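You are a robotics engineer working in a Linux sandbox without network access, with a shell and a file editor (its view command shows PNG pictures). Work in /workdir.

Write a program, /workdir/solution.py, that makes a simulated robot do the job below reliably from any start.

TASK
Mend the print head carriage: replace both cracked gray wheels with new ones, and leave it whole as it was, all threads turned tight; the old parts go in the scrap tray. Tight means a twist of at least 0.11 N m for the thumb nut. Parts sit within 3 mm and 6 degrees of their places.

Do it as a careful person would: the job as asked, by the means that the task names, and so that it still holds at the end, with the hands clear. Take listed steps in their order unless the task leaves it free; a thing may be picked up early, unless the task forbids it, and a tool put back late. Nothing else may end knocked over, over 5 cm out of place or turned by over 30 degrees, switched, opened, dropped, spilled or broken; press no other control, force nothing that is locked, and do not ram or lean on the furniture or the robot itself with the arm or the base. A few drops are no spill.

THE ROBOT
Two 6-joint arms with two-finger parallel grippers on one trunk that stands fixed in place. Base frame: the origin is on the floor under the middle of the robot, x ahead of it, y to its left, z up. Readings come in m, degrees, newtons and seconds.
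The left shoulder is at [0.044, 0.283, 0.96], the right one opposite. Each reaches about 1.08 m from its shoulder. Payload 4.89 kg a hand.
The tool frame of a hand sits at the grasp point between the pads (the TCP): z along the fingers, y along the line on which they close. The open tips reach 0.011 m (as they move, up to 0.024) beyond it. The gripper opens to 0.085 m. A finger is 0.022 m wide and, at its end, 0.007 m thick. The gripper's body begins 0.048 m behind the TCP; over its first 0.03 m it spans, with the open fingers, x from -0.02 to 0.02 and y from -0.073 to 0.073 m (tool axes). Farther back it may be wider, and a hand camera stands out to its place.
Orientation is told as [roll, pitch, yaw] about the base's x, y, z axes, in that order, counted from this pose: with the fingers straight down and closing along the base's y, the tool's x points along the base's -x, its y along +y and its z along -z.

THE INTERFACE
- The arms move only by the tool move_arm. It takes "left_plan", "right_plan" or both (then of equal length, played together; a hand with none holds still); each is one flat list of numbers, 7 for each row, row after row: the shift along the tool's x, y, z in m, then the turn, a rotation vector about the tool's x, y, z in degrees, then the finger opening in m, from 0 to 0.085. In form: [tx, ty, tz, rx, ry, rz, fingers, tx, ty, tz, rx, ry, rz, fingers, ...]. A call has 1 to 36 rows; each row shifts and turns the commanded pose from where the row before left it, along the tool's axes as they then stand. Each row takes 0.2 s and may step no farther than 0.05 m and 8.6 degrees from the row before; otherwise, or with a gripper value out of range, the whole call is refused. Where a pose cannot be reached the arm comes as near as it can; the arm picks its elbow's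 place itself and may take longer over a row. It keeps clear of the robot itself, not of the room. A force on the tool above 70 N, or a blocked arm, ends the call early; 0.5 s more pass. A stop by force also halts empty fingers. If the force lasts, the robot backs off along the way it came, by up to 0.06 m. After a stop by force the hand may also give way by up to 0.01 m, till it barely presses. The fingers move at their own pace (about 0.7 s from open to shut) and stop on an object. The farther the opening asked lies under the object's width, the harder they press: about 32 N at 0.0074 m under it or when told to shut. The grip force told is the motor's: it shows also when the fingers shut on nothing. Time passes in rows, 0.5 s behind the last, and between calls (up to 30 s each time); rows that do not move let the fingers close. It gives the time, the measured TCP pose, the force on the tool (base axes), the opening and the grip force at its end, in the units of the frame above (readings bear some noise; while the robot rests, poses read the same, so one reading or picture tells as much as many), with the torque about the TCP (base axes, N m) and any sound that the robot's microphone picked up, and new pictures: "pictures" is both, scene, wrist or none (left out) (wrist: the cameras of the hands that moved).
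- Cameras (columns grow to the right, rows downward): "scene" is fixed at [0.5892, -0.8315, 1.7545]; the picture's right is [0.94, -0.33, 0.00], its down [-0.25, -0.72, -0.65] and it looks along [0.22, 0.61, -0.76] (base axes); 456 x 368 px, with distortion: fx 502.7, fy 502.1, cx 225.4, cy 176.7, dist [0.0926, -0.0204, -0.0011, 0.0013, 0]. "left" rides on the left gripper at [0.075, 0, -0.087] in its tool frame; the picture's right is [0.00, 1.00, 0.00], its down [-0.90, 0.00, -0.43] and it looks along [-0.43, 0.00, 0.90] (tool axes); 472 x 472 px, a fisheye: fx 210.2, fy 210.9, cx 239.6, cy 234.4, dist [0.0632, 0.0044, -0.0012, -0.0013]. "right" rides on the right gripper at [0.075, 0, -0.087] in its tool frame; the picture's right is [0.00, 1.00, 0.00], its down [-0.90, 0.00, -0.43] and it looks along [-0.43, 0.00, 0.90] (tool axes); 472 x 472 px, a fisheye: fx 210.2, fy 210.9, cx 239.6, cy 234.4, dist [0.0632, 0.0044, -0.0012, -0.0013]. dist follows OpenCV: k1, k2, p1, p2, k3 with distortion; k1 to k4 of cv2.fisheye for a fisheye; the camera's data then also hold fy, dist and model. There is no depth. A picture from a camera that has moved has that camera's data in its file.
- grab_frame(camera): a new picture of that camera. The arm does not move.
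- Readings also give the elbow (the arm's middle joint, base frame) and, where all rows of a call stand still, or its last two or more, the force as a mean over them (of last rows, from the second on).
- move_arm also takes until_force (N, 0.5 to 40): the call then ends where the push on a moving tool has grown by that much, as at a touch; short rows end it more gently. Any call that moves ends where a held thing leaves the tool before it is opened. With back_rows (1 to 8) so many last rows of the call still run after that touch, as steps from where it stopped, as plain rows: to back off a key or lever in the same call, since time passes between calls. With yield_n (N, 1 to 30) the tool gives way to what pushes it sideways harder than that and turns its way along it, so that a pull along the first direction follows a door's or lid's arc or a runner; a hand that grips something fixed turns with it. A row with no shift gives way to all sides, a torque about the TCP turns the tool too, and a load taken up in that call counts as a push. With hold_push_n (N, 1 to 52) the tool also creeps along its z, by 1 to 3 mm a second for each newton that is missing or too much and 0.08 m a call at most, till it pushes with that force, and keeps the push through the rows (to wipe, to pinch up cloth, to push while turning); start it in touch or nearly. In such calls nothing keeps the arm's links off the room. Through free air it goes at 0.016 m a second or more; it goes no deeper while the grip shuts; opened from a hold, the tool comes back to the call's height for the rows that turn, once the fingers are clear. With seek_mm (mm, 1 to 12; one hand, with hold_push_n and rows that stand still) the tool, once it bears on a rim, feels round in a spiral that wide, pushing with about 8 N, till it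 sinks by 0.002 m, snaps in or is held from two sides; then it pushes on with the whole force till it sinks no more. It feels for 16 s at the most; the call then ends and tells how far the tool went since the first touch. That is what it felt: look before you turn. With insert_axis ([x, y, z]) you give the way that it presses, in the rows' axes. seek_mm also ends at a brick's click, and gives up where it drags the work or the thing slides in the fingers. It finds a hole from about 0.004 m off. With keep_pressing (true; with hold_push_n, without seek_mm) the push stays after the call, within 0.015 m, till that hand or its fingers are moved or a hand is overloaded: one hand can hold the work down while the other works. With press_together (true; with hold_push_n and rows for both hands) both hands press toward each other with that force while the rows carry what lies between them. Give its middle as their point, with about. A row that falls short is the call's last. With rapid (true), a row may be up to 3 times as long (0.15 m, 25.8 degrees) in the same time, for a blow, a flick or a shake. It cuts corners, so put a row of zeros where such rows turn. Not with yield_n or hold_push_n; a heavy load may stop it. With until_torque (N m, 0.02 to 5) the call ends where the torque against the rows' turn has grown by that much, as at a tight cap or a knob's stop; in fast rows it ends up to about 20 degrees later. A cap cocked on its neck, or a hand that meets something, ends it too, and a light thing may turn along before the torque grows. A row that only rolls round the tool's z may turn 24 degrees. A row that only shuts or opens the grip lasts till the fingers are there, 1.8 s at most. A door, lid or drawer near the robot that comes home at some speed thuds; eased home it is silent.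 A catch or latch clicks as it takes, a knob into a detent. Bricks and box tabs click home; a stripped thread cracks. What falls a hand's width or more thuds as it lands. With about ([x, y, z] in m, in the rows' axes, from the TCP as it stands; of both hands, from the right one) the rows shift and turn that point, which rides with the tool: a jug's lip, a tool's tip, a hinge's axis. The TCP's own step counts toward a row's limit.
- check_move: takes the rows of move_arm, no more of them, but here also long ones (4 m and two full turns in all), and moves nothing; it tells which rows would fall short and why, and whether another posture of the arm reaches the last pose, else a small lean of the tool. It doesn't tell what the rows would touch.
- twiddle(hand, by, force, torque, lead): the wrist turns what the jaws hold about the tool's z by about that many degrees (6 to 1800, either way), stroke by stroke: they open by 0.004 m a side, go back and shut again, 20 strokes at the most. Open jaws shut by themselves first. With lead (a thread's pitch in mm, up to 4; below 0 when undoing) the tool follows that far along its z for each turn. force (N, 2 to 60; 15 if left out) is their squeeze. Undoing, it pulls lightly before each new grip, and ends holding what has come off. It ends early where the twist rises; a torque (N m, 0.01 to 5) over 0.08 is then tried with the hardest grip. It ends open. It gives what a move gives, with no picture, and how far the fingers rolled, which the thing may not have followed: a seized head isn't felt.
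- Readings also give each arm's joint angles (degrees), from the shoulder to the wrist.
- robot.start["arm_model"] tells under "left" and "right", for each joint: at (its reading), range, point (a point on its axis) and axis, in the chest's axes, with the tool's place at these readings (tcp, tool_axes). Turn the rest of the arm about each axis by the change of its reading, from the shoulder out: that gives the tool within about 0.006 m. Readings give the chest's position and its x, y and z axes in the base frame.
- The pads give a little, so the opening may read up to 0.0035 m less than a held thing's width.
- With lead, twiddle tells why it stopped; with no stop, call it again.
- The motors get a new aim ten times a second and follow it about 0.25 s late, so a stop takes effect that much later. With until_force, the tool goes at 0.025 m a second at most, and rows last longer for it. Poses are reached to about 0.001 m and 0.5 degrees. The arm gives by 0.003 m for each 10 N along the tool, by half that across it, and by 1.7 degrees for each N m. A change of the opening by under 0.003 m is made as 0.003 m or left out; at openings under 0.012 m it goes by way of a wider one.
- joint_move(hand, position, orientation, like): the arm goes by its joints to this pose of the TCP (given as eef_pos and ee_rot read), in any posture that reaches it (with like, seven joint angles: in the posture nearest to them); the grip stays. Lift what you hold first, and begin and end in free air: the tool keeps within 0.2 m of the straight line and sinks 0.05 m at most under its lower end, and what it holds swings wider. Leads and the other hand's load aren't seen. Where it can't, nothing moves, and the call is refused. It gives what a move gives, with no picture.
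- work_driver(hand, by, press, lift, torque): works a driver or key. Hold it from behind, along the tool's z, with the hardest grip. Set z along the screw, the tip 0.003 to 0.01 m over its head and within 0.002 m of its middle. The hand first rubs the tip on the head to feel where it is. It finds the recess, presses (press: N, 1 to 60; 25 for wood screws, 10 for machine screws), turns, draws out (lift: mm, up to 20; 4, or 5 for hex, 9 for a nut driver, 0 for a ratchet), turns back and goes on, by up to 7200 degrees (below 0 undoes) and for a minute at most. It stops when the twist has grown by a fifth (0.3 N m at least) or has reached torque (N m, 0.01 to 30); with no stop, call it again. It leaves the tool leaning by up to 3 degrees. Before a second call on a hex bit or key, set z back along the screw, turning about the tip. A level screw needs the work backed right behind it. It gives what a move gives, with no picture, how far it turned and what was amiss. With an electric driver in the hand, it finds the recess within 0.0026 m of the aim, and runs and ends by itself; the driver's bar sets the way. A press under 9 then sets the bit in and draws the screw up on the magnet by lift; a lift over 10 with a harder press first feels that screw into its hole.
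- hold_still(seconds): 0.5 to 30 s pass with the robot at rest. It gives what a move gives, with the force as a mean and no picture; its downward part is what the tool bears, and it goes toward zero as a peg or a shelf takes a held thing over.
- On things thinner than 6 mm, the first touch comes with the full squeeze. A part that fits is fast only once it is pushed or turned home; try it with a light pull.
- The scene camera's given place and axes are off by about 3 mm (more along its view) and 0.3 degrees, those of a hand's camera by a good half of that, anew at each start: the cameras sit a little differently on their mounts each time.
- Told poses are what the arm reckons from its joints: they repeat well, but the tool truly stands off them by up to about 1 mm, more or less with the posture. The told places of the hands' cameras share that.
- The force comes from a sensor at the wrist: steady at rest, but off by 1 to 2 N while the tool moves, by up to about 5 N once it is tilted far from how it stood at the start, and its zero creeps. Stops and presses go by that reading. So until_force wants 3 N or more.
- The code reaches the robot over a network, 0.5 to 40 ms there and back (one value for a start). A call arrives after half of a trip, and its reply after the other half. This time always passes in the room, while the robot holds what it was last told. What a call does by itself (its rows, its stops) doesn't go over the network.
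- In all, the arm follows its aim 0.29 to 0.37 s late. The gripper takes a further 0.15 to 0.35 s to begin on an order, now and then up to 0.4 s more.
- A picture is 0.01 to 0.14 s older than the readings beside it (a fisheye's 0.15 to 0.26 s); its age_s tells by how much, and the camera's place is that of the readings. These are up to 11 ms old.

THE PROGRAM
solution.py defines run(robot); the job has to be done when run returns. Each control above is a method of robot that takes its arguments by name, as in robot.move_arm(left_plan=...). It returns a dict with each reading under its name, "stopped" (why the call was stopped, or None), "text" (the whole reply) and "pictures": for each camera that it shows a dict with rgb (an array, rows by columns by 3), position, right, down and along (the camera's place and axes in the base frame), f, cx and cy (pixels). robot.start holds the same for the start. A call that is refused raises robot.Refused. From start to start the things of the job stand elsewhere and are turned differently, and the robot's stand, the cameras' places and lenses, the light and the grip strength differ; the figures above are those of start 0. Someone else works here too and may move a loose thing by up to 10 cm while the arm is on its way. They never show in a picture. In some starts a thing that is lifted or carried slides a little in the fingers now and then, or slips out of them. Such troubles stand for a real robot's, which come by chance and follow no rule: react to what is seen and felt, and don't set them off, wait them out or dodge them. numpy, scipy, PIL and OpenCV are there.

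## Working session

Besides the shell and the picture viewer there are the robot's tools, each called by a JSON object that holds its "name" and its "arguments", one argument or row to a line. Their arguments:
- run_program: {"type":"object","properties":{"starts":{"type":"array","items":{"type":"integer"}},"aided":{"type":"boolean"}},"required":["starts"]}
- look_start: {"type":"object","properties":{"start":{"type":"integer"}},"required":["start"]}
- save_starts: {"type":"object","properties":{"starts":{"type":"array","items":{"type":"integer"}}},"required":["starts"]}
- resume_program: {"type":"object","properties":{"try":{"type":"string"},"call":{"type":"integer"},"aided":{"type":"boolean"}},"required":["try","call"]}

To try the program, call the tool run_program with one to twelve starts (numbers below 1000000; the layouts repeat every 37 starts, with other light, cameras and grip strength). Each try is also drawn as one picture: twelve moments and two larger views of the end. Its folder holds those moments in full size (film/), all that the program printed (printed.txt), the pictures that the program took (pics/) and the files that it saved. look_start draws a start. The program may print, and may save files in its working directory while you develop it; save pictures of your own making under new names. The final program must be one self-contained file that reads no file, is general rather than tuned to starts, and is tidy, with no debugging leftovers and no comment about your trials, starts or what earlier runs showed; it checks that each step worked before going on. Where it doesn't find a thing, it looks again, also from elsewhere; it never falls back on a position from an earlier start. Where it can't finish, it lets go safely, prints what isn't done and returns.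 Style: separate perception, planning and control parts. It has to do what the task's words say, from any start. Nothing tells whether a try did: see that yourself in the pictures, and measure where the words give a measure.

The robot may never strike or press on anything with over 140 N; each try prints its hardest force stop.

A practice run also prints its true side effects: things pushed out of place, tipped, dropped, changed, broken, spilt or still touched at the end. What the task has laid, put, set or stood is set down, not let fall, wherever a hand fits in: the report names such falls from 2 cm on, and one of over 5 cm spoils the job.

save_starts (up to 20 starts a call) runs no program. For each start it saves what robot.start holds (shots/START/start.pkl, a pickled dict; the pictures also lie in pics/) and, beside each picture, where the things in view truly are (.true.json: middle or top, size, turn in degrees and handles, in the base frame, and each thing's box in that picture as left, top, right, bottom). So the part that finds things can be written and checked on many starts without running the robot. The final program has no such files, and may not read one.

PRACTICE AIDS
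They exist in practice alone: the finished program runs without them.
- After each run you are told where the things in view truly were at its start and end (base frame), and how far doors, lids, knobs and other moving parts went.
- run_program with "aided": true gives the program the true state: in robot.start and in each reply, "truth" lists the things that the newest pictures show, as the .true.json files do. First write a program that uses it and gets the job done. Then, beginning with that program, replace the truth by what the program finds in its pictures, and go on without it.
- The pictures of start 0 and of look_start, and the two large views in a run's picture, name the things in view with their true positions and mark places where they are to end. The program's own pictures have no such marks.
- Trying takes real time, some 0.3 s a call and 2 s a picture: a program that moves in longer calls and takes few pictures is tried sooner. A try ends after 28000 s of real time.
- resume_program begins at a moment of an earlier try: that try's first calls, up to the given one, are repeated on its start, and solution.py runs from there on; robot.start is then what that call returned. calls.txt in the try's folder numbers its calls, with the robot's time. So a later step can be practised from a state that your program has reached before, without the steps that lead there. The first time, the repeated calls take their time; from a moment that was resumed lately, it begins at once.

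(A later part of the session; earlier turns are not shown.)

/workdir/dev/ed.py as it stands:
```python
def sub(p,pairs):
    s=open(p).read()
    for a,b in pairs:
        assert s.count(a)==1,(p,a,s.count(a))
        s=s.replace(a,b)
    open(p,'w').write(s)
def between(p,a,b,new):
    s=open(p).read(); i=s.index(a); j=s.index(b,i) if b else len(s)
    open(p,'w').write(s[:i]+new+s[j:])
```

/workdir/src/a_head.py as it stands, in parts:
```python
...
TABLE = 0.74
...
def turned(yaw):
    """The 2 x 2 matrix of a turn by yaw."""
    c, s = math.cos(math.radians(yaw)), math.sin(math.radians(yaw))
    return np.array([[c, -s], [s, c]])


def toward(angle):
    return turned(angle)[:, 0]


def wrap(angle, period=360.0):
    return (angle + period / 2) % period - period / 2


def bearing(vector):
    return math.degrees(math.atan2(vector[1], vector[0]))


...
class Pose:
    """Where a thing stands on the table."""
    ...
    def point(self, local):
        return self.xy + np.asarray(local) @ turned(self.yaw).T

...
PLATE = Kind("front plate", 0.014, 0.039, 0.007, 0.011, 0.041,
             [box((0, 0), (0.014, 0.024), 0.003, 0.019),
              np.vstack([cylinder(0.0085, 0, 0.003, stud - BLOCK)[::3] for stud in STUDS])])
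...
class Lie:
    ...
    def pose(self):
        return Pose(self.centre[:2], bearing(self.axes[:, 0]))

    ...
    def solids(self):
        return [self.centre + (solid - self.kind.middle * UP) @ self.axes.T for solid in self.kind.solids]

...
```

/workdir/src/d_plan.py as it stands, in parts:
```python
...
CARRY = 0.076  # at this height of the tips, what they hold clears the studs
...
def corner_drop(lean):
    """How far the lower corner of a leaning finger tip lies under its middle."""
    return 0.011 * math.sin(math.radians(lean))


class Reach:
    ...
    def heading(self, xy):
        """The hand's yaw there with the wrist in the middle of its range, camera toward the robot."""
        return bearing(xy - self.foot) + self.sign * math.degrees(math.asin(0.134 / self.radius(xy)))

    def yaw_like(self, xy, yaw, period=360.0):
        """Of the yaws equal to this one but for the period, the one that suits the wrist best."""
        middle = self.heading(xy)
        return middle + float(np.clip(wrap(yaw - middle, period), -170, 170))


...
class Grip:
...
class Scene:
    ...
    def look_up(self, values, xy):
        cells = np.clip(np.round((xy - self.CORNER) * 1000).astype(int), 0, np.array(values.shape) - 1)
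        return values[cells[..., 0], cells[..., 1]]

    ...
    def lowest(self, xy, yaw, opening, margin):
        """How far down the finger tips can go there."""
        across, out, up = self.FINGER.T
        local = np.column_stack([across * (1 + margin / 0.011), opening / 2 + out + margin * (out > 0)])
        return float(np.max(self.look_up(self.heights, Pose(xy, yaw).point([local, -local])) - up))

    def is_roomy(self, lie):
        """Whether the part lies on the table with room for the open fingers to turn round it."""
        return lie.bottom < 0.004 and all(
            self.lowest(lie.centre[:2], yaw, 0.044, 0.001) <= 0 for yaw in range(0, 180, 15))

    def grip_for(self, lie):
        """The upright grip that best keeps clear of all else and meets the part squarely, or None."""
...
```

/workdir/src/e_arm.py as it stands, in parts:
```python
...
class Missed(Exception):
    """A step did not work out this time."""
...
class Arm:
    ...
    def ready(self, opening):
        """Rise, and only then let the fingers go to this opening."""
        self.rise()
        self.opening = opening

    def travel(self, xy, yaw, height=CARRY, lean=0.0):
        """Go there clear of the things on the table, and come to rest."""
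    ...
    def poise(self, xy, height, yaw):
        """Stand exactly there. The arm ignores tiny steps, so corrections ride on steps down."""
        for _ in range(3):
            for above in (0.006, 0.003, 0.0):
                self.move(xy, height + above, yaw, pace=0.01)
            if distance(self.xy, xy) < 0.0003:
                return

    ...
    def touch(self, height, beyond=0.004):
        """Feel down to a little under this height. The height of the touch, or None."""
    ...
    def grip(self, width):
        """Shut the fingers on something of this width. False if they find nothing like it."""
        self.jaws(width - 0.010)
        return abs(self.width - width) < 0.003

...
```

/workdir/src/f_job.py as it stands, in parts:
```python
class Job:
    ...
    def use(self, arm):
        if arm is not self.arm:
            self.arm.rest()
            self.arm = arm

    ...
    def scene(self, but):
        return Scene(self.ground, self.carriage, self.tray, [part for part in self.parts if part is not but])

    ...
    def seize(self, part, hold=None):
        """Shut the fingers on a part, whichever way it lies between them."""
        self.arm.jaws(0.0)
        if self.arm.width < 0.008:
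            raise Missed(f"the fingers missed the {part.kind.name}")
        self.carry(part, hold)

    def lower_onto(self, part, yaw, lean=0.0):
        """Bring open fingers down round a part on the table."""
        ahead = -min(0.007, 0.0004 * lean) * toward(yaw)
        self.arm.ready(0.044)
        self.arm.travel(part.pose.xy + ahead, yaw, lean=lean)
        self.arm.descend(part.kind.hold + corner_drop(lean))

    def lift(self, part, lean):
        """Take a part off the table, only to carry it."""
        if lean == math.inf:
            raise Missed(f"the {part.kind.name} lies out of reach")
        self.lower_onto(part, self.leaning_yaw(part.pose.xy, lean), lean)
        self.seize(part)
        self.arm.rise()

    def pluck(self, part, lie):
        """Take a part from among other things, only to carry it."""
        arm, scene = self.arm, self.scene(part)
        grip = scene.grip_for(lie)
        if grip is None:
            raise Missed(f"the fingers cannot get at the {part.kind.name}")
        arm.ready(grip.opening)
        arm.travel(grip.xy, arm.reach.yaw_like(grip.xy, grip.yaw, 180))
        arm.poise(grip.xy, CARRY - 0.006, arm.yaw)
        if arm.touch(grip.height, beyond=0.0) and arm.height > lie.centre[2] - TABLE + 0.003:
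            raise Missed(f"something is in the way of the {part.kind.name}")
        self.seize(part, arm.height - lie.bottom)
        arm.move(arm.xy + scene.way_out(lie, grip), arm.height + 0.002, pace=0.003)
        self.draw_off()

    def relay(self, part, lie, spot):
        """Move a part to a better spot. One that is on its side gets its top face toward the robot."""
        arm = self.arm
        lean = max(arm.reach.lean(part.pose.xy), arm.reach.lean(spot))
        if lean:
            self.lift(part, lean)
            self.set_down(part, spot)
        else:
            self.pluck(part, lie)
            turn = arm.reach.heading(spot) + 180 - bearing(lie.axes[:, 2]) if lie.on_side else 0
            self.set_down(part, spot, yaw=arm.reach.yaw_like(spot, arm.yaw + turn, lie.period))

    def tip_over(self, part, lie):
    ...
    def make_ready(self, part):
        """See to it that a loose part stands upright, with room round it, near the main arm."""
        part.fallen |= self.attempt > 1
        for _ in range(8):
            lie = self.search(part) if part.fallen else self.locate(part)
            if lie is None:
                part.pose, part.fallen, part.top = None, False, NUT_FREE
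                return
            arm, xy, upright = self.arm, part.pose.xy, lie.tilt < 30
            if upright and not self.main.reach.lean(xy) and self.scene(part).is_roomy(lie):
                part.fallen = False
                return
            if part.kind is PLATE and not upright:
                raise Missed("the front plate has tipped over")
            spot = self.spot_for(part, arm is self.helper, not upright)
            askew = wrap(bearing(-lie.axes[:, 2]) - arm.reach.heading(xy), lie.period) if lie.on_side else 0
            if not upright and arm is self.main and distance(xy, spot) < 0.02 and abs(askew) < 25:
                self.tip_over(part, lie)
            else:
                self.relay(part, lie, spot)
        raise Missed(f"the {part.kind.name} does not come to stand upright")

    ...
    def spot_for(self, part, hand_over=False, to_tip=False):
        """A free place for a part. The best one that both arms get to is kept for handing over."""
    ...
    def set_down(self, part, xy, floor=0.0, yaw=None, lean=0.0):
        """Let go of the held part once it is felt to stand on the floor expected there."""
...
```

```bash
cd /workdir; sed -n 520,640p src/f_job.py; cat src/d_plan.py
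```

```text
                done = nut.top < NUT_TIGHT + 0.0003
            else:
                done = tops[-2] > NUT_FREE - 0.0005 and nut.top - tops[-2] < 0.0003
            if done or len(tops) > 4 and sense * (tops[-5] - nut.top) < 0.001:
                break
            arm.play([arm.row(-push - 0.003), arm.row()] + arm.rolls(-STROKE * sense) + arm.still())
        arm.play([arm.row(-push - 0.008)])

    def loosen(self, nut):
        """Turn a tight nut back by its top, with a push hard enough to hold the carriage still on the
        table. True if it then feels loose."""
        arm, push = self.arm, 40 + 4 * min(self.attempt, 3)
        top = self.touch_nut(nut, -1)
        xy, zero, loose = arm.xy, arm.twist(5), False
        arm.play(arm.still(8), hold_push_n=push)
        for k in range(8):
            stopped = arm.play(arm.rolls(-12) + arm.still(1), hold_push_n=push)
            if stopped or distance(arm.xy, xy) > 0.004 or arm.height < top - 0.0012:
                break  # the finger tips are wandering off the nut
            loose = k >= 3 and zero - arm.twist(2) < LOOSE
            if loose:
                break
        arm.play([arm.row(-0.0002 * push - 0.003)] * 2)
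        return loose

    def wrench(self, nut):
        """One short stroke on a nut's rim. The push that holds the carriage grows with the twist.
        True if the nut then feels tight."""
        arm, push = self.arm, (14, 17, 12)[self.attempt % 3]
        self.grip_on_stud(nut, ARC / 2, 0.004)
        zero, felt = arm.twist(6), 0.0
        arm.play(arm.still(6), hold_push_n=push)
        for _ in range(ARC // 4):
            stopped = arm.play(arm.rolls(4) + arm.still(1), hold_push_n=push)
            if stopped or arm.height < nut.seat + 0.0015:
                break  # the fingers have slid down the rim, and would rub on the plate
            felt = arm.twist(3) - zero
            if felt > TIGHT:
                break
            push += 1 if felt > 0.11 else 0
        self.contact = nut.station, arm.xy, [arm.yaw + 90]
        arm.let_go()
        arm.rise()
        return felt > TIGHT

    def unscrew(self, nut):
        if self.attempt % 3 == 2:  # a nut that has only just caught its thread does not turn back
            self.spin(nut, 1)
        if nut.top < NUT_TIGHT + 0.001 and not any(self.loosen(nut) for _ in range(2)):
            raise Missed("the thumb nut does not come loose")
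        self.spin(nut, -1)
        if nut.top < NUT_FREE - 0.001:
            raise Missed("the thumb nut does not come up")

    def screw_on(self, nut):
        if nut.pose or self.attempt == 3:
            self.fit(nut)
        self.spin(nut, 1)
        if nut.top > NUT_TIGHT + 0.001:
            raise Missed("the thumb nut does not run down")

    def tighten(self, nut):
        if not any(self.wrench(nut) for _ in range(6)):
            raise Missed("the thumb nut does not get tight")

    # ---- The carriage as a whole -----------------------------------------------------

    def slide(self, goal):
        """Slide the whole carriage over the table by one of its tight nuts."""
        arm = self.arm
        nut = min(self.nuts, key=lambda n: max(arm.reach.radius(pose.point(n.station.spot))
                                               for pose in (self.carriage, goal)))
        self.grip_on_stud(nut)
        turn = float(np.clip(wrap(goal.yaw - self.carriage.yaw), -60, 60))
        yaw, target = self.carriage.yaw + turn, goal.point(nut.station.spot)
        pace = min(0.004, (distance(arm.xy, target + self.offset) + 1e-4) / (abs(turn) / 3 + 1))
        arm.move(target + self.offset, arm.height + 0.0003, arm.yaw + turn, pace=pace)
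        arm.let_go()
        self.carriage, self.contact = Pose(target - turned(yaw) @ nut.station.spot, yaw), None
        self.sight(nut.station)
        if wrap(yaw - self.carriage.yaw) > 3:  # the nut has turned instead of the carriage
            self.tighten(nut)

    def bring_within_reach(self):
        for _ in range(3):
            goal = self.ground.working_pose(self.arm.reach, self.carriage, self.tray, self.taken())
            if goal is None:
                return
            self.slide(goal)
        raise Missed("the carriage does not come within reach")

    def put_back(self):
        self.sight(min(AT_STUDS, key=lambda at: self.arm.reach.radius(self.carriage.point(at.spot))))
        for _ in range(3):
            if (distance(self.carriage.xy, self.home.xy) < 0.0025
                    and abs(wrap(self.carriage.yaw - self.home.yaw)) < 3):
                return
            self.slide(self.home)
        raise Missed("the carriage is not in its place")


def run(robot):
    job = Job(robot)
    steps = list(job.steps())
    try:
        while steps and job.carry_out(*steps[0][1:]):
            steps.pop(0)
    except robot.Refused as refusal:
        print(f"The robot refused a move: {refusal}")
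    try:
        job.withdraw()
    except (Missed, robot.Refused) as reason:
        print(f"The hand is not clear: {reason}")
    print("Not done: " + "; ".join(step[0] for step in steps) if steps else "The carriage is mended.")


# ======================================================================================
# Planning
# ======================================================================================

TIP = 0.0245  # from the TCP to the tips of nearly shut fingers
CARRY = 0.076  # at this height of the tips, what they hold clears the studs
STROKE = 336  # the turn that the wrist makes in one go
ARC = 48  # the turn that the grip block leaves to fingers on a nut's rim


def corner_drop(lean):
    """How far the lower corner of a leaning finger tip lies under its middle."""
    return 0.011 * math.sin(math.radians(lean))


class Reach:
    """Where one arm gets to, with its fingers pointing down or leaning outward."""

    def __init__(self, side):
        self.sign = 1 if side == "left" else -1
        self.foot = np.array([0.06, 0.42 * self.sign])

    def radius(self, xy):
        return np.linalg.norm(xy - self.foot, axis=-1)

    @staticmethod
    def limit(lean=0.0, height=CARRY):
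        """How far from the arm's foot the finger tips get with the elbow still a little bent."""
        s, c = math.sin(math.radians(lean)), math.cos(math.radians(lean))
        hand = 0.242 + TIP
        wrist_rise = TABLE + height + hand * c - 0.1 * s - 0.96
        return math.hypot(math.sqrt(0.795 ** 2 - wrist_rise ** 2) + hand * s + 0.1 * c, 0.134)

    def lean(self, xy):
        """The least lean with which the hand works at this place; infinite if none will do."""
        return next((lean for lean in (0, 12, 18, 24, 30, 36) if self.radius(xy) <= self.limit(lean)),
                    math.inf)

    def clamp(self, xy, height=CARRY):
        """The nearest place that the upright hand gets to."""
        return self.foot + (xy - self.foot) * min(1.0, self.limit(0, height) / self.radius(xy))

    def heading(self, xy):
        """The hand's yaw there with the wrist in the middle of its range, camera toward the robot."""
        return bearing(xy - self.foot) + self.sign * math.degrees(math.asin(0.134 / self.radius(xy)))

    def yaw_like(self, xy, yaw, period=360.0):
        """Of the yaws equal to this one but for the period, the one that suits the wrist best."""
        middle = self.heading(xy)
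        return middle + float(np.clip(wrap(yaw - middle, period), -170, 170))


def outside_of(pose, size, xy):
    """How far places lie outside a rectangle."""
    return np.linalg.norm(np.maximum(np.abs(pose.local(xy)) - np.asarray(size) / 2, 0), axis=-1)


class Ground:
    """The table top: where parts can be laid aside, and where the carriage can be slid to."""

    def __init__(self, grid, bare, carriage, tray):
        for thing in (carriage, tray):
            bare = bare | (np.linalg.norm(grid - thing.xy, axis=-1) < 0.09)
        pieces = ndimage.label(bare)[0]
        bare = pieces == np.bincount(pieces[bare]).argmax()
        room = ndimage.distance_transform_edt(np.pad(bare, 1))[1:-1, 1:-1]
        self.xy, self.room = grid[bare], room[bare] * distance(grid[0, 0], grid[0, 1])
        self.tree = KDTree(self.xy)

    def margin(self, xy):
        """How far places lie within the edges of the free table top; below zero beyond them."""
        gap, nearest = self.tree.query(xy)
        return self.room[nearest] - gap

    def bears(self, xy):
        return self.tree.query(xy, distance_upper_bound=0.012)[0] < 0.012

    def free_spot(self, part, reach, carriage, tray, taken, helper=None, to_tip=False):
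        """A place for a part near the carriage or, with a helper, between the two arms. To tip a
        part over, the leaning hand needs room, most of all on the robot's side."""
        xy, extra = self.xy, 0.02 if to_tip else max(0.0, part.kind.radius - 0.013)
        from_carriage = np.linalg.norm(xy - carriage.xy, axis=1)
        fit = (from_carriage > 0.12 + extra) & (outside_of(tray, TRAY_INSIDE, xy) > 0.05 + extra)
        fit &= self.room > 0.03 + extra
        for place, radius in taken:
            fit &= np.linalg.norm(xy - place, axis=1) > 0.045 + radius + extra
        if to_tip:
            inward = (reach.foot - xy) / reach.radius(xy)[:, None]
            for back in (0.05, 0.1, 0.15):
                fit &= np.linalg.norm(xy + back * inward - carriage.xy, axis=1) > 0.11
        cost = 10 * np.maximum(0.06 + extra - self.room, 0) + 0.5 * np.maximum(0.12 - self.room, 0)
        if helper:
            for arm in (reach, helper):
                fit &= arm.radius(xy) < arm.limit(24) - 0.012
                cost += 5 * np.maximum(arm.radius(xy) - arm.limit() + 0.012, 0) + 0.3 * arm.radius(xy)
        else:
            here = part.pose.xy if part.pose else carriage.point(part.station.spot)
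            fit &= reach.radius(xy) < reach.limit() - 0.012
            cost += from_carriage + (1.5 if to_tip else 0.3) * np.linalg.norm(xy - here, axis=1)
        return xy[fit][np.argmin(cost[fit])] if fit.any() else None

    def working_pose(self, reach, carriage, tray, taken):
        """The nearest free pose of the carriage in which the upright hand gets to every stud. None
        if it may as well stay where it is."""
        def spare_reach(pose):
            return reach.limit() - reach.radius(pose.point(STUDS)).max()

        if spare_reach(carriage) > 0.006:
            return None
        outline = BASE_SOLID[:28, :2]
        outline = np.vstack([outline, (outline + np.roll(outline, 1, 0)) / 2])
        places = self.xy[self.room > 0.06]
        for xy in places[np.argsort(np.linalg.norm(places - carriage.xy, axis=1))[:3000]]:
            pose = Pose(xy, carriage.yaw)
            gaps = [outside_of(pose, BASE_SIZE, place) - radius for place, radius in taken]
            gaps.append(outside_of(tray, TRAY_INSIDE, pose.point(outline)).min())
            if spare_reach(pose) > 0.012 and min(gaps) > 0.012:
                return pose
        return None


@dataclass
class Grip:
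    xy: np.ndarray
    height: float
    yaw: float
    opening: float


class Scene:
    """Everything whose place is known, as solids and as a map of heights in mm cells."""
    CORNER = np.array([0.3, -0.8])
    # The underside of a finger: across its width, outward from its pad, and up from its tip.
    FINGER = np.array([[x, out, up] for x in np.linspace(-0.011, 0.011, 7) for out, up in (
        (0, 0), (0.0035, 0), (0.007, 0), (0.01, 0.012), (0.013, 0.024), (0.017, 0.036), (0.023, 0.04))])

    def __init__(self, ground, carriage, tray, parts):
        self.ground, self.carriage, self.tray = ground, carriage, tray
        self.orange, self.gray = [], [carriage.points(solid) for solid in POSTS]
        for part in parts:
            if part.pose:
                lie = Lie.standing(part.kind, part.pose, float(self.floor(part.pose.xy)))
            else:
                lie = Lie.standing(part.kind, Pose(carriage.point(part.station.spot), carriage.yaw), part.seat)
            (self.orange if part.kind is NUT else self.gray).extend(lie.solids)
        solids = [carriage.points(solid) for solid in [BASE_SOLID] + LUGS]
        solids += [tray.points(solid) for solid in TRAY_SOLIDS] + self.orange + self.gray
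        self.heights = np.zeros((1000, 1800), np.float32)
        for solid in sorted(solids, key=lambda solid: solid[:, 2].max()):
            fill_hull(self.heights, (solid[:, :2] - self.CORNER) * 1000, solid[:, 2].max() - TABLE)

    def look_up(self, values, xy):
        cells = np.clip(np.round((xy - self.CORNER) * 1000).astype(int), 0, np.array(values.shape) - 1)
        return values[cells[..., 0], cells[..., 1]]

    def floor(self, xy):
        return (BASE_TOP * (outside_of(self.carriage, BASE_SIZE, xy) == 0)
                + TRAY_FLOOR * (outside_of(self.tray, TRAY_INSIDE, xy) == 0))

    def lowest(self, xy, yaw, opening, margin):
        """How far down the finger tips can go there."""
        across, out, up = self.FINGER.T
        local = np.column_stack([across * (1 + margin / 0.011), opening / 2 + out + margin * (out > 0)])
        return float(np.max(self.look_up(self.heights, Pose(xy, yaw).point([local, -local])) - up))

    def is_roomy(self, lie):
        """Whether the part lies on the table with room for the open fingers to turn round it."""
        return lie.bottom < 0.004 and all(
            self.lowest(lie.centre[:2], yaw, 0.044, 0.001) <= 0 for yaw in range(0, 180, 15))

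    def grip_for(self, lie):
        """The upright grip that best keeps clear of all else and meets the part squarely, or None."""
        axis = lie.axes[:, 1 if lie.kind is PLATE else 2]
        middle, options = lie.centre[2] - TABLE, []
        for yaw, slack, aside in itertools.product(range(0, 180, 10), (0.004, 0.0025, 0.0012), range(-8, 9, 4)):
            closing = toward(yaw + 90)
            opening = np.ptp(lie.solids[0][:, :2] @ closing) + 2 * slack
            xy = lie.centre[:2] + 0.001 * aside * toward(yaw)
            height = max(self.lowest(xy, yaw, opening, slack / 2) + 0.0015, middle - 0.004)
            if height < middle + 0.002:
                along = abs(axis[:2] @ closing)
                skew = min(along, math.sqrt(max(0.0, 1 - along ** 2)) + 0.2)
                cost = 2 * skew + 0.06 * abs(aside) - 250 * slack + 100 * height + 0.3 * random.random()
                options.append((cost, Grip(xy, height, yaw, opening)))
        return min(options, key=lambda option: option[0], default=(0, None))[1]

    def way_out(self, lie, grip):
        """The least shift that brings a gripped part out from under whatever overhangs it."""
        points = np.vstack(lie.solids)
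        for length, angle in itertools.product(np.arange(0, 0.025, 0.003), range(0, 360, 20)):
            shift = length * toward(angle)
            if (np.all(self.look_up(self.heights, points[:, :2] + shift) < points[:, 2] - TABLE + 0.005)
                    and self.lowest(grip.xy + shift, grip.yaw, grip.opening, 0) < grip.height + 0.002):
                return shift
        return np.zeros(2)

    def route(self, reach, start, goal, radius):
        """The corners of a way on which a load passes over other things as little as can be."""
        covered = cv2.distanceTransform((self.heights == 0).astype(np.uint8), cv2.DIST_L2, 5) < 1000 * radius + 4
        nodes = np.array([end + (r + radius) * toward(a) for end in (start, goal)
                          for r in (0.033, 0.06, 0.1) for a in range(0, 360, 20)])
        usable = (reach.radius(nodes) < reach.limit()) & (self.ground.margin(nodes) > 0.045)
        nodes = np.vstack([start, goal, nodes[usable]])
        legs = nodes[None] - nodes[:, None]
        points = nodes[:, None, None] + np.linspace(0, 1, 60)[:, None] * legs[:, :, None]
        cost = np.linalg.norm(legs, axis=-1) * (1 + 10 * self.look_up(covered, points).mean(-1)) + 0.03
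        following = csgraph.dijkstra(cost, indices=1, return_predecessors=True)[1]
        corners, k = [], following[0]
        while k != 1:
            corners.append(nodes[k])
            k = following[k]
        return corners
```

```bash
cd /workdir; cat src/e_arm.py; cat dev/trace.py; cat dev/x_drop.py
```

```text
# ======================================================================================
# Control
# ======================================================================================

class Missed(Exception):
    """A step did not work out this time."""


def orientation(yaw, pitch=0.0, roll=0.0):
    return Rotation.from_euler("xyz", [roll, pitch, yaw], degrees=True).as_matrix() * [-1, 1, -1]


@dataclass
class Load:
    """A part in the hand."""
    part: Part
    scene: Scene  # all else
    hold: float  # how far above its underside the finger tips are
    turn: float  # its yaw less that of the hand


class Arm:
    """One arm, told in terms of its finger tips: their place, their height, the hand's yaw."""

    def __init__(self, robot, side):
        self.robot, self.side, self.reach = robot, side, Reach(side)
        self.reading = robot.start
        self.opening = 0.085
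        self.lean = 0.0
        self.load = None
        self.twists = []  # the torque against a clockwise turn, after each move
        self.mount = np.zeros(6)  # how the camera really sits on the hand
        self.level = 0.0  # how much too high the arm reckons its finger tips

    def read(self, name):
        return np.array(self.reading[f"{self.side}_{name}"], float)

    @property
    def tips(self):
        roll, pitch, yaw = self.read("ee_rot")
        return self.read("eef_pos") + TIP * orientation(yaw, pitch, roll)[:, 2]

    @property
    def xy(self):
        return self.tips[:2]

    @property
    def height(self):
        return self.tips[2] - TABLE - self.level

    @property
    def yaw(self):
        """Counted on through full turns, as the wrist does."""
        joints = self.read("joint angles")
        rough = self.reach.sign * (joints[6] - joints[0])
        return rough + wrap(self.read("ee_rot")[2] - rough)

    @property
    def width(self):
        return float(self.read("grip_width"))

    def twist(self, count):
        """The sensor is off by another bit after each move, so this is a mean over the last ones."""
        return float(np.mean(self.twists[-count:]))

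    def row(self, down=0.0, roll=0.0):
        return [0.0, 0.0, down, 0.0, 0.0, roll, self.opening]

    def rolls(self, angle, pace=24.0):
        """Rows that turn the hand clockwise about its fingers."""
        n = math.ceil(abs(angle) / pace)
        return [self.row(roll=angle / n) for _ in range(n)]

    def still(self, n=2):
        return [self.row()] * n

    def play(self, rows, **guard):
        """Run the rows. True if the guard ended them."""
        for k in range(0, len(rows), 36):
            plan = {f"{self.side}_plan": [float(v) for row in rows[k:k + 36] for v in row]}
            self.reading = self.robot.move_arm(**plan, pictures="none", **guard)
            self.twists.append(self.read("wrist_torque")[2])
            if self.load and self.width < self.opening + 0.005:
                part, self.load = self.load.part, None
                part.lose(self.xy)
                raise Missed(f"the {part.kind.name} slipped out of the fingers")
            stopped = self.reading["stopped"]
            if stopped and not guard and (self.load or "held thing" not in stopped):
                raise Missed(stopped)
            if stopped:
                return True
        return False

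    def move(self, xy, height, yaw=None, lean=None, pace=0.04, still=1, **guard):
        """Go there in a straight line. A lean is outward when the camera is on the far side."""
        (roll0, pitch0, _), yaw0 = self.read("ee_rot"), self.yaw
        yaw = yaw0 if yaw is None else yaw
        self.lean = self.lean if lean is None else lean
        tcp = at_height(xy, height + self.level) - TIP * orientation(yaw, self.lean)[:, 2]
        shift = tcp - self.read("eef_pos")
        n = max(1, math.ceil(max(np.linalg.norm(shift) / pace, abs(self.lean - pitch0) / 4)))
        if self.lean and abs(pitch0) > 2:
            n = max(n, math.ceil(abs(yaw - yaw0) / 6))
        spare = yaw - yaw0 - float(np.clip(yaw - yaw0, -6 * n, 6 * n))
        before, after = (spare, 0.0) if self.lean else (0.0, spare)
        rows = self.rolls(-before)
        axes = orientation(yaw0, pitch0, roll0) @ Rotation.from_euler("z", -before, degrees=True).as_matrix()
        for t in np.arange(1, n + 1) / n:
            following = orientation(yaw0 + before + (yaw - yaw0 - spare) * t,
                                    pitch0 + (self.lean - pitch0) * t, roll0 * (1 - t))
            turn = Rotation.from_matrix(axes.T @ following).as_rotvec(degrees=True)
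            rows.append([*(axes.T @ shift / n), *turn, self.opening])
            axes = following
        return self.play(rows + self.rolls(-after) + self.still(still), **guard)

    def rise(self, height=CARRY):
        if self.height < height - 0.003:
            self.move(self.xy, height, pace=0.008 if self.load else 0.02, still=0)

    def ready(self, opening):
        """Rise, and only then let the fingers go to this opening."""
        self.rise()
        self.opening = opening

    def travel(self, xy, yaw, height=CARRY, lean=0.0):
        """Go there clear of the things on the table, and come to rest."""
        self.rise()
        if self.load:
            for corner in self.load.scene.route(self.reach, self.xy, xy, self.load.part.kind.radius):
                self.move(corner, CARRY, None if lean or self.lean else yaw, pace=0.025, still=0)
        self.move(xy, height, yaw, lean, pace=0.025 if self.load else 0.04, still=2)
        if distance(self.xy, xy) > 0.006:
            raise Missed(f"the {self.side} hand fell short of its aim")

    def poise(self, xy, height, yaw):
        """Stand exactly there. The arm ignores tiny steps, so corrections ride on steps down."""
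        for _ in range(3):
            for above in (0.006, 0.003, 0.0):
                self.move(xy, height + above, yaw, pace=0.01)
            if distance(self.xy, xy) < 0.0003:
                return

    def descend(self, height):
        """Go straight down through what should be free air."""
        for _ in range(2):
            self.move(self.xy, height, pace=0.005, still=0, until_force=4)
            if self.height < height + 0.002:
                return
        raise Missed("something is in the way of the hand")

    def touch(self, height, beyond=0.004):
        """Feel down to a little under this height. The height of the touch, or None."""
        for _ in range(2):
            if not self.move(self.xy, height - beyond, pace=0.002, still=0, until_force=3.5):
                return None
            if self.height < height + 0.002:
                break
        return self.height

    def seek(self):
        """Feel for the stud with the held part, then take the push off."""
        if not self.play(self.still(), hold_push_n=8, seek_mm=2):
            self.play([self.row(down=-0.004)])
        self.move(self.xy, self.height + 0.0025)

    def jaws(self, opening):
        self.opening = max(0.0, opening)
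        self.play(self.still(1))

    def grip(self, width):
        """Shut the fingers on something of this width. False if they find nothing like it."""
        self.jaws(width - 0.010)
        return abs(self.width - width) < 0.003

    def let_go(self, clearance=0.008):
        self.load = None
        self.jaws(min(0.085, self.width + clearance))

    def weight(self):
        """The downward force on the hand at rest."""
        self.play(self.still(4))
        return -float(self.read("mean force")[2])

    def look(self):
        picture = self.robot.grab_frame(camera=self.side)["pictures"][self.side]
        return View(picture, self.mount, 0.0 if self.load else self.width)

    def look_at(self, xy, height, side=1):
        """A view with the camera nearly over this place and the fingers to one side of it."""
        if not self.load:
            self.ready(0.05)
        place = self.reach.clamp(xy + 0.06 * toward(self.reach.heading(xy) + 90 * side), height)
        self.travel(place, self.reach.heading(place) + 90 * side, height)
        return self.look()

    def look_round(self, xy):
        """Four views of a place, from all sides."""
        self.ready(0.085)
        place, views = self.reach.clamp(xy), []
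        side = 1 if self.yaw > self.reach.heading(self.xy) else -1
        for turn in (135, 45, -45, -135):
            self.travel(place, self.reach.heading(place) + side * turn)
            views.append(self.look())
        return views

    def rest(self):
        """Out of the way, beside the table."""
        place = np.array([0.5, 0.55 * self.reach.sign])
        self.rise(0.12)
        self.travel(place, self.reach.heading(place), 0.24)


# ---------------- development only ----------------
import pickle as _pickle, sys as _sys, time as _time, traceback as _tb
class _Rec:
    def __init__(s, robot):
        s.r = robot; s.start = robot.start; s.Refused = robot.Refused; s.n = 0; s.last = robot.start; s.T0 = _time.time(); s.job = None
        s.f = open('trace.txt', 'a')
    def where(s):
        f = _sys._getframe(2); names = []
        while f:
            if f.f_code.co_name in ('carry_out', 'run', '_run'): break
            if f.f_code.co_name not in ('play', '<listcomp>', '<genexpr>'): names.append(f.f_code.co_name)
            f = f.f_back
        return '.'.join(names[::-1])
    def note(s, *a): print('   #', *a, file=s.f, flush=True)
    def move_arm(s, **k):
        s.n += 1; r = s.last = s.r.move_arm(**k); h = 'left' if 'left_plan' in k else 'right'
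        ro = r[h + '_ee_rot']; p = np.array(r[h + '_eef_pos']) + TIP * orientation(ro[2], ro[1], ro[0])[:, 2]
        F = r.get(h + '_mean force') or r[h + '_force']; T = r[h + '_wrist_torque']
        print('%d t%.0f r%.0f %s %s xy %.4f %.4f z%.1f rot %.1f %.1f %.1f j7 %.0f F %.1f %.1f %.1f T %.2f %.2f %.2f w%.1f g%.0f %s %s' % (
            s.n, r['t'], _time.time() - s.T0, h[0], s.where(), p[0], p[1], (p[2] - TABLE - s.job.arm.level) * 1e3, *ro, r[h + '_joint angles'][6], *F, *T, r[h + '_grip_width'] * 1e3,
            r[h + '_grasp_force'], (r['stopped'] or '')[:150].replace('the force on the tool changed by as much as was asked', 'TOUCH').split('; the commanded')[0],
            ' '.join(l for l in r['text'].split('\n') if 'sound' in l or 'microphone' in l)), file=s.f, flush=True)
        return r
    def grab_frame(s, camera):
        s.n += 1; r = s.r.grab_frame(camera=camera); arm = s.job.arm; s.truth = r.get('truth', [])
        with open('pics.pks', 'ab') as f:
            _pickle.dump(dict(tag=s.where(), side=camera, call=s.n, pos=s.last[camera + '_eef_pos'], rot=s.last[camera + '_ee_rot'], w=0.0 if arm.load else s.last[camera + '_grip_width'],
                              mount=arm.mount, pic=r['pictures'][camera], truth=r.get('truth', [])), f)
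        return r
_rec = None
def _show(v):
    if isinstance(v, Pose): return '(%.4f,%.4f,%.1f)' % (*v.xy, v.yaw)
    if isinstance(v, Lie): return 'Lie(%s %.1f,%.1f z%.1f bottom %.1f tilt %.0f axis %.0f)' % (v.kind.name, *(v.centre[:2] * 1e3), (v.centre[2] - TABLE) * 1e3, v.bottom * 1e3, v.tilt, bearing(v.axes[:, 2]))
    if isinstance(v, Grip): return 'Grip(%.1f,%.1f z%.1f yaw %.0f open %.1f)' % (*(v.xy * 1e3), v.height * 1e3, v.yaw, v.opening * 1e3)
    if isinstance(v, (tuple, list)): return '[' + ' '.join(_show(u) for u in v) + ']'
    if isinstance(v, np.ndarray): return str(np.round(v * 1e3, 1))
    if isinstance(v, float): return '%.4f' % v
    return str(v)
def _noted(name, f):
    def g(*a, **k):
        v = f(*a, **k); _rec.note(name, _show(v)); return v
    return g
for _n in ('calibrate', 'find_parts', 'find_tray', 'count_scrapped', 'find_new_wheels'): globals()[_n] = _noted(_n, globals()[_n])
_fit = fit_base
def fit_base(view, guess):
    v = _fit(view, guess)
    if _sys._getframe(1).f_code.co_name == 'glance': _rec.note('fit_base' if _sys._getframe(2).f_code.co_name == 'sight' else 'unmoved', _show(v), 'moved', _show(v[0].xy - guess.xy), '%.1f' % (v[0].yaw - guess.yaw))
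    return v
find_carriage = _noted('find_carriage', find_carriage)
Job.wrench = _noted('wrench', Job.wrench); Job.loosen = _noted('loosen', Job.loosen); Job.spot_for = _noted('spot', Job.spot_for)
Scene.grip_for = _noted('grip_for', Scene.grip_for); Scene.way_out = _noted('way_out', Scene.way_out); Scene.is_roomy = _noted('is_roomy', Scene.is_roomy)
_route = Scene.route
def _r(self, *a):
    v = _route(self, *a)
    if v: _rec.note('route', _show(v))
    return v
Scene.route = _r
_NAMES = {NUT: 'thumb nut', SPACER: 'aluminum spacer', OLD_WHEEL: 'cracked gray wheel', NEW_WHEEL: 'roller wheel', PLATE: 'front plate'}
def _true(kind, near):
    ts = [t for t in getattr(_rec, 'truth', []) if t['name'] == _NAMES[kind]]
    if not ts: return 'no truth'
    t = min(ts, key=lambda t: distance(t['centre'], near))
    return 'truth %.1f,%.1f z%.1f tilt %s' % (t['centre'][0] * 1e3, t['centre'][1] * 1e3, (t['centre'][2] - TABLE) * 1e3, t.get('tilt'))
_ff = find_fallen
def find_fallen(views, kind, scene, near):
    t0 = _time.process_time(); v = _ff(views, kind, scene, near)
    _rec.note('find_fallen', _show(v), _true(kind, near if v is None else v.centre), 'cpu %.0f' % (_time.process_time() - t0)); return v
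_learn = Job.learn_offset
def _l(self):
    had = self.contact; _learn(self)
    if had: _rec.note('offset', _show(self.offset), 'level %.1f' % (self.arm.level * 1e3))
Job.learn_offset = _l
_init = Job.__init__
def _job_init(self, robot): _init(self, robot); robot.job = self
Job.__init__ = _job_init
_run = run
def print(*a, _p=print, **k):
    if 'file' in k: return _p(*a, **k)
    _p('[%d]' % _rec.n, *a); _rec.note('PRINT', *a)
def run(robot):
    global _rec
    _rec = _Rec(robot); _run(_rec)


# ---------------- development only: let parts fall near the carriage and have the job recover ----------------
_plan = {}
_travel = Arm.travel
def _t(arm, xy, yaw, height=CARRY, lean=0.0):
    job = _rec.job
    if arm.load and not lean and not arm.lean:
        part = arm.load.part; stud = job.carriage.point(part.station.spot)
        leaving = distance(arm.xy, stud) < 0.01 and distance(xy, stud) > 0.08
        coming = distance(xy, stud) < 0.01 and distance(arm.xy, stud) > 0.08
        key = (job.parts.index(part), 'off' if leaving else 'on' if coming else '')
        if key in _plan:
            k = _plan.pop(key); arm.rise()
            corners = [arm.xy] + arm.load.scene.route(arm.reach, arm.xy, xy, part.kind.radius) + [xy]
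            if coming:
                way = corners[-2] - xy; start = xy + 0.1 * way / np.linalg.norm(way); goal = xy
                _travel(arm, arm.reach.clamp(start), yaw); k = 3 - k
            else:
                way = corners[1] - arm.xy; goal = arm.xy + 0.1 * way / np.linalg.norm(way)
            d = orientation(arm.yaw).T @ np.array([*(goal - arm.xy) / 4, 0]); arm.load = None
            rows = [[*d, 0, 0, 0, arm.opening if i < k else part.kind.width + 0.02] for i in range(4)]
            arm.opening = part.kind.width + 0.02
            arm.play(rows + arm.still(3)); part.lose(arm.xy)
            raise Missed('DROP %s %s k%d' % (part.kind.name, key[1], k))
    return _travel(arm, xy, yaw, height, lean)
Arm.travel = _t
_steps0 = Job.steps
def _steps(self):
    keys = [(i, 'off') for i in range(8)] + [(i, 'on') for i in (0, 1, 2, 3, 4, 5, 8, 9)]
    for key in random.sample(keys, _N_DROPS): _plan[key] = random.choice([0, 1, 1, 2])
    _rec.note('PLAN', _plan)
    return _steps0(self)
Job.steps = _steps
_N_DROPS = 3
```

```bash
cd /workdir; cp -r src dev/src_v4; cat > dev/p41.py <<'EOF'
import sys; sys.path.insert(0,'dev')
from ed import *
sub('src/d_plan.py', [
('''    return 0.011 * math.sin(math.radians(lean))
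''', '''    return 0.011 * math.sin(math.radians(lean))


def overshoot(lean):
    """How far leaning finger tips go past a part, so that their lower corners are beside it."""
    return min(0.007, 0.0004 * lean)
'''),
('''        return middle + float(np.clip(wrap(yaw - middle, period), -170, 170))
''', '''        return middle + float(np.clip(wrap(yaw - middle, period), -170, 170))

    def stances(self, xy):
        """The yaws in which the hand gets to a place, each with the lean that it takes."""
        middle, lean = self.heading(xy), self.lean(xy)
        if not lean:
            return [(middle + turn, 0.0) for turn in range(-85, 90, 10)]
        leans = {turn: lean / abs(toward(turn)[0]) for turn in range(120, 171, 10)}
        return [(middle + side * turn, leans[turn]) for turn in leans for side in (1, -1) if leans[turn] < 40]
'''),
('''    yaw: float
    opening: float
''', '''    yaw: float
    lean: float
    opening: float
'''),
])
between('src/d_plan.py', '    def lowest(self', '    def is_roomy', '''    def lowest(self, xy, yaw, lean, opening, margin):
        """How far down the finger tips can go there."""
        across, out, up = self.FINGER.T
        across, up = turned(-lean) @ [across * (1 + margin / 0.011), up]
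        local = np.column_stack([across, opening / 2 + out + margin * (out > 0)])
        return float(np.max(self.look_up(self.heights, Pose(xy, yaw).point([local, local * [1, -1]])) - up))

''')
sub('src/d_plan.py', [("self.lowest(lie.centre[:2], yaw, 0.044, 0.001)", "self.lowest(lie.centre[:2], yaw, 0, 0.044, 0.001)")])
between('src/d_plan.py', '    def grip_for(self', '    def route', '''    def grip_for(self, lie, reach):
        """The grip that best keeps clear of all else and meets the part squarely, or None."""
        axis = lie.axes[:, 1 if lie.kind is PLATE else 2]
        middle, options = lie.centre[2] - TABLE, []
        for (yaw, lean), slack, aside in itertools.product(
                reach.stances(lie.centre[:2]), (0.004, 0.0025, 0.0012), range(-8, 9, 4)):
            closing, drop = toward(yaw + 90), corner_drop(lean)
            opening = np.ptp(lie.solids[0][:, :2] @ closing) + 2 * slack
            xy = lie.centre[:2] + (0.001 * aside - overshoot(lean) / 2) * toward(yaw)
            height = max(self.lowest(xy, yaw, lean, opening, slack / 2) + 0.0015, middle - 0.004 + drop)
            if height < middle + 0.002 + drop / 2:
                along = abs(axis[:2] @ closing)
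                skew = min(along, math.sqrt(max(0.0, 1 - along ** 2)) + 0.2)
                cost = 2 * skew + 0.06 * abs(aside) - 250 * slack + 100 * height + 0.3 * random.random()
                options.append((cost, Grip(xy, height, yaw, lean, opening)))
        return min(options, key=lambda option: option[0], default=(0, None))[1]

    def way_out(self, lie, grip):
        """The least shift that brings a gripped part out from under whatever overhangs it."""
        points = np.vstack(lie.solids)
        for length, angle in itertools.product(np.arange(0, 0.025, 0.003), range(0, 360, 20)):
            shift = length * toward(angle)
            if (np.all(self.look_up(self.heights, points[:, :2] + shift) < points[:, 2] - TABLE + 0.005)
                    and self.lowest(grip.xy + shift, grip.yaw, grip.lean, grip.opening, 0) < grip.height + 0.002):
                return shift
        return np.zeros(2)

''')
sub('src/f_job.py', [
('''        ahead = -min(0.007, 0.0004 * lean) * toward(yaw)
        self.arm.ready(0.044)
        self.arm.travel(part.pose.xy + ahead, yaw, lean=lean)
''', '''        self.arm.ready(0.044)
        self.arm.travel(part.pose.xy - overshoot(lean) * toward(yaw), yaw, lean=lean)
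'''),
('''        grip = scene.grip_for(lie)
''', '''        grip = scene.grip_for(lie, arm.reach)
'''),
('''        arm.travel(grip.xy, arm.reach.yaw_like(grip.xy, grip.yaw, 180))
        arm.poise(grip.xy, CARRY - 0.006, arm.yaw)
        if arm.touch(grip.height, beyond=0.0) and arm.height > lie.centre[2] - TABLE + 0.003:
            raise Missed(f"something is in the way of the {part.kind.name}")
        self.seize(part, arm.height - lie.bottom)
''', '''        arm.travel(grip.xy, grip.yaw, lean=grip.lean)
        arm.poise(grip.xy, CARRY - 0.006, grip.yaw)
        blocked = arm.touch(grip.height, beyond=0.0)
        corners = arm.height - corner_drop(grip.lean)
        if blocked and corners > lie.centre[2] - TABLE + 0.003:
            raise Missed(f"something is in the way of the {part.kind.name}")
        self.seize(part, corners - lie.bottom)
'''),
('''        if lean:
            self.lift(part, lean)
            self.set_down(part, spot)
        else:
            self.pluck(part, lie)
            turn = arm.reach.heading(spot) + 180 - bearing(lie.axes[:, 2]) if lie.on_side else 0
            self.set_down(part, spot, yaw=arm.reach.yaw_like(spot, arm.yaw + turn, lie.period))
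''', '''        if lean and self.scene(part).is_roomy(lie):
            self.lift(part, lean)
        else:
            self.pluck(part, lie)
        turn = arm.reach.heading(spot) + 180 - bearing(lie.axes[:, 2]) if lie.on_side else 0
        self.set_down(part, spot, yaw=None if lean else arm.reach.yaw_like(spot, arm.yaw + turn, lie.period))
'''),
('''            arm, xy, upright = self.arm, part.pose.xy, lie.tilt < 30
            if upright and not self.main.reach.lean(xy) and self.scene(part).is_roomy(lie):
                part.fallen = False
                return
            if part.kind is PLATE and not upright:
                raise Missed("the front plate has tipped over")
            spot = self.spot_for(part, arm is self.helper, not upright)
''', '''            scene, xy, upright = self.scene(part), part.pose.xy, lie.tilt < 30
            if upright and not self.main.reach.lean(xy) and scene.is_roomy(lie):
                part.fallen = False
                return
            if part.kind is PLATE and not upright:
                raise Missed("the front plate has tipped over")
            arm = next((arm for arm in (self.arm, *self.arms) if scene.grip_for(lie, arm.reach)), self.arm)
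            self.use(arm)
            spot = self.spot_for(part, arm is self.helper, not upright)
'''),
])
EOF
python dev/p41.py && ./mk.sh; cat mk.sh; cat dev/x_tip.py; cat dev/tv.py; ls runs | tail -15
```

```text
#!/bin/sh
cd /workdir && cat src/a_head.py src/b_see.py src/c_find.py src/d_plan.py src/e_arm.py src/f_job.py > dev/sol.py


# ---------------- development only: tip parts over and stand them up again ----------------
def _tip(self, part, n):
    if self.attempt == 0:
        for _ in range(n):
            lie = self.search(part)
            self.relay(part, lie, self.spot_for(part, None, True))
            self.tip_over(part, self.search(part))
        print('TIPPED', part.kind.name, _show(self.search(part)))
    elif self.attempt > 1:
        return
    part.fallen = True
    self.make_ready(part)
    print('READY', part.kind.name, _true(part.kind, part.pose.xy))
def _steps(self):
    yield "survey", self.survey, ()
    yield "measure", self.measure, ()
    yield "reach", self.bring_within_reach, ()
    yield "gauge", self.gauge, ()
    yield "tip", _tip, (self, self.new_wheels[0], 1)
    for part in self.nuts: yield "nut", self.remove, (part,)
    yield "tip", _tip, (self, self.nuts[0], 1)
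    yield "plate", self.remove, (self.plate,)
    yield "spacer", self.remove, (self.spacers[0],)
    yield "tip", _tip, (self, self.spacers[0], 1)
Job.steps = _steps
import sys,re,glob
# usage: tv.py run_dir from to [regex to keep] [regex to drop]
d=glob.glob('runs/'+sys.argv[1])[0]; a,b=int(sys.argv[2]),int(sys.argv[3])
keep=sys.argv[4] if len(sys.argv)>4 and sys.argv[4] else '.'; drop=sys.argv[5] if len(sys.argv)>5 else r'poise|mean_twist|find_parts \[\]'
n=0
for l in open(d+'/trace.txt'):
    m=re.match(r'(\d+) t\d+ r\d+ (\w) (\S*) xy (\S+) (\S+) z(\S+) rot (\S+) (\S+) (\S+) j7 (\S+) F (\S+) (\S+) (\S+) T (\S+) (\S+) (\S+) w(\S+) g(\S+) (.*)',l)
    if m: n=int(m[1])
    if not a<=n<=b or not re.search(keep,l) or (drop and re.search(drop,l)): continue
    if m:
        w='.'.join(m[3].replace('.move','').split('.')[-2:])
        print(n,w,'%.1f,%.1f'%(float(m[4])*1e3,float(m[5])*1e3),'z'+m[6],'y%.0f'%float(m[9]),'F%.0f,%.0f,%s'%(float(m[11]),float(m[12]),m[13]),'T'+m[16],'w'+m[17],m[19].strip()[:70])
    else: print(l.strip()[:130])
024_start53
024_start64
024_start8
025_start24
025_start29
025_start30
025_start33
025_start34
025_start41
025_start48
025_start55
025_start60
025_start64
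025_start72
025_start73
```

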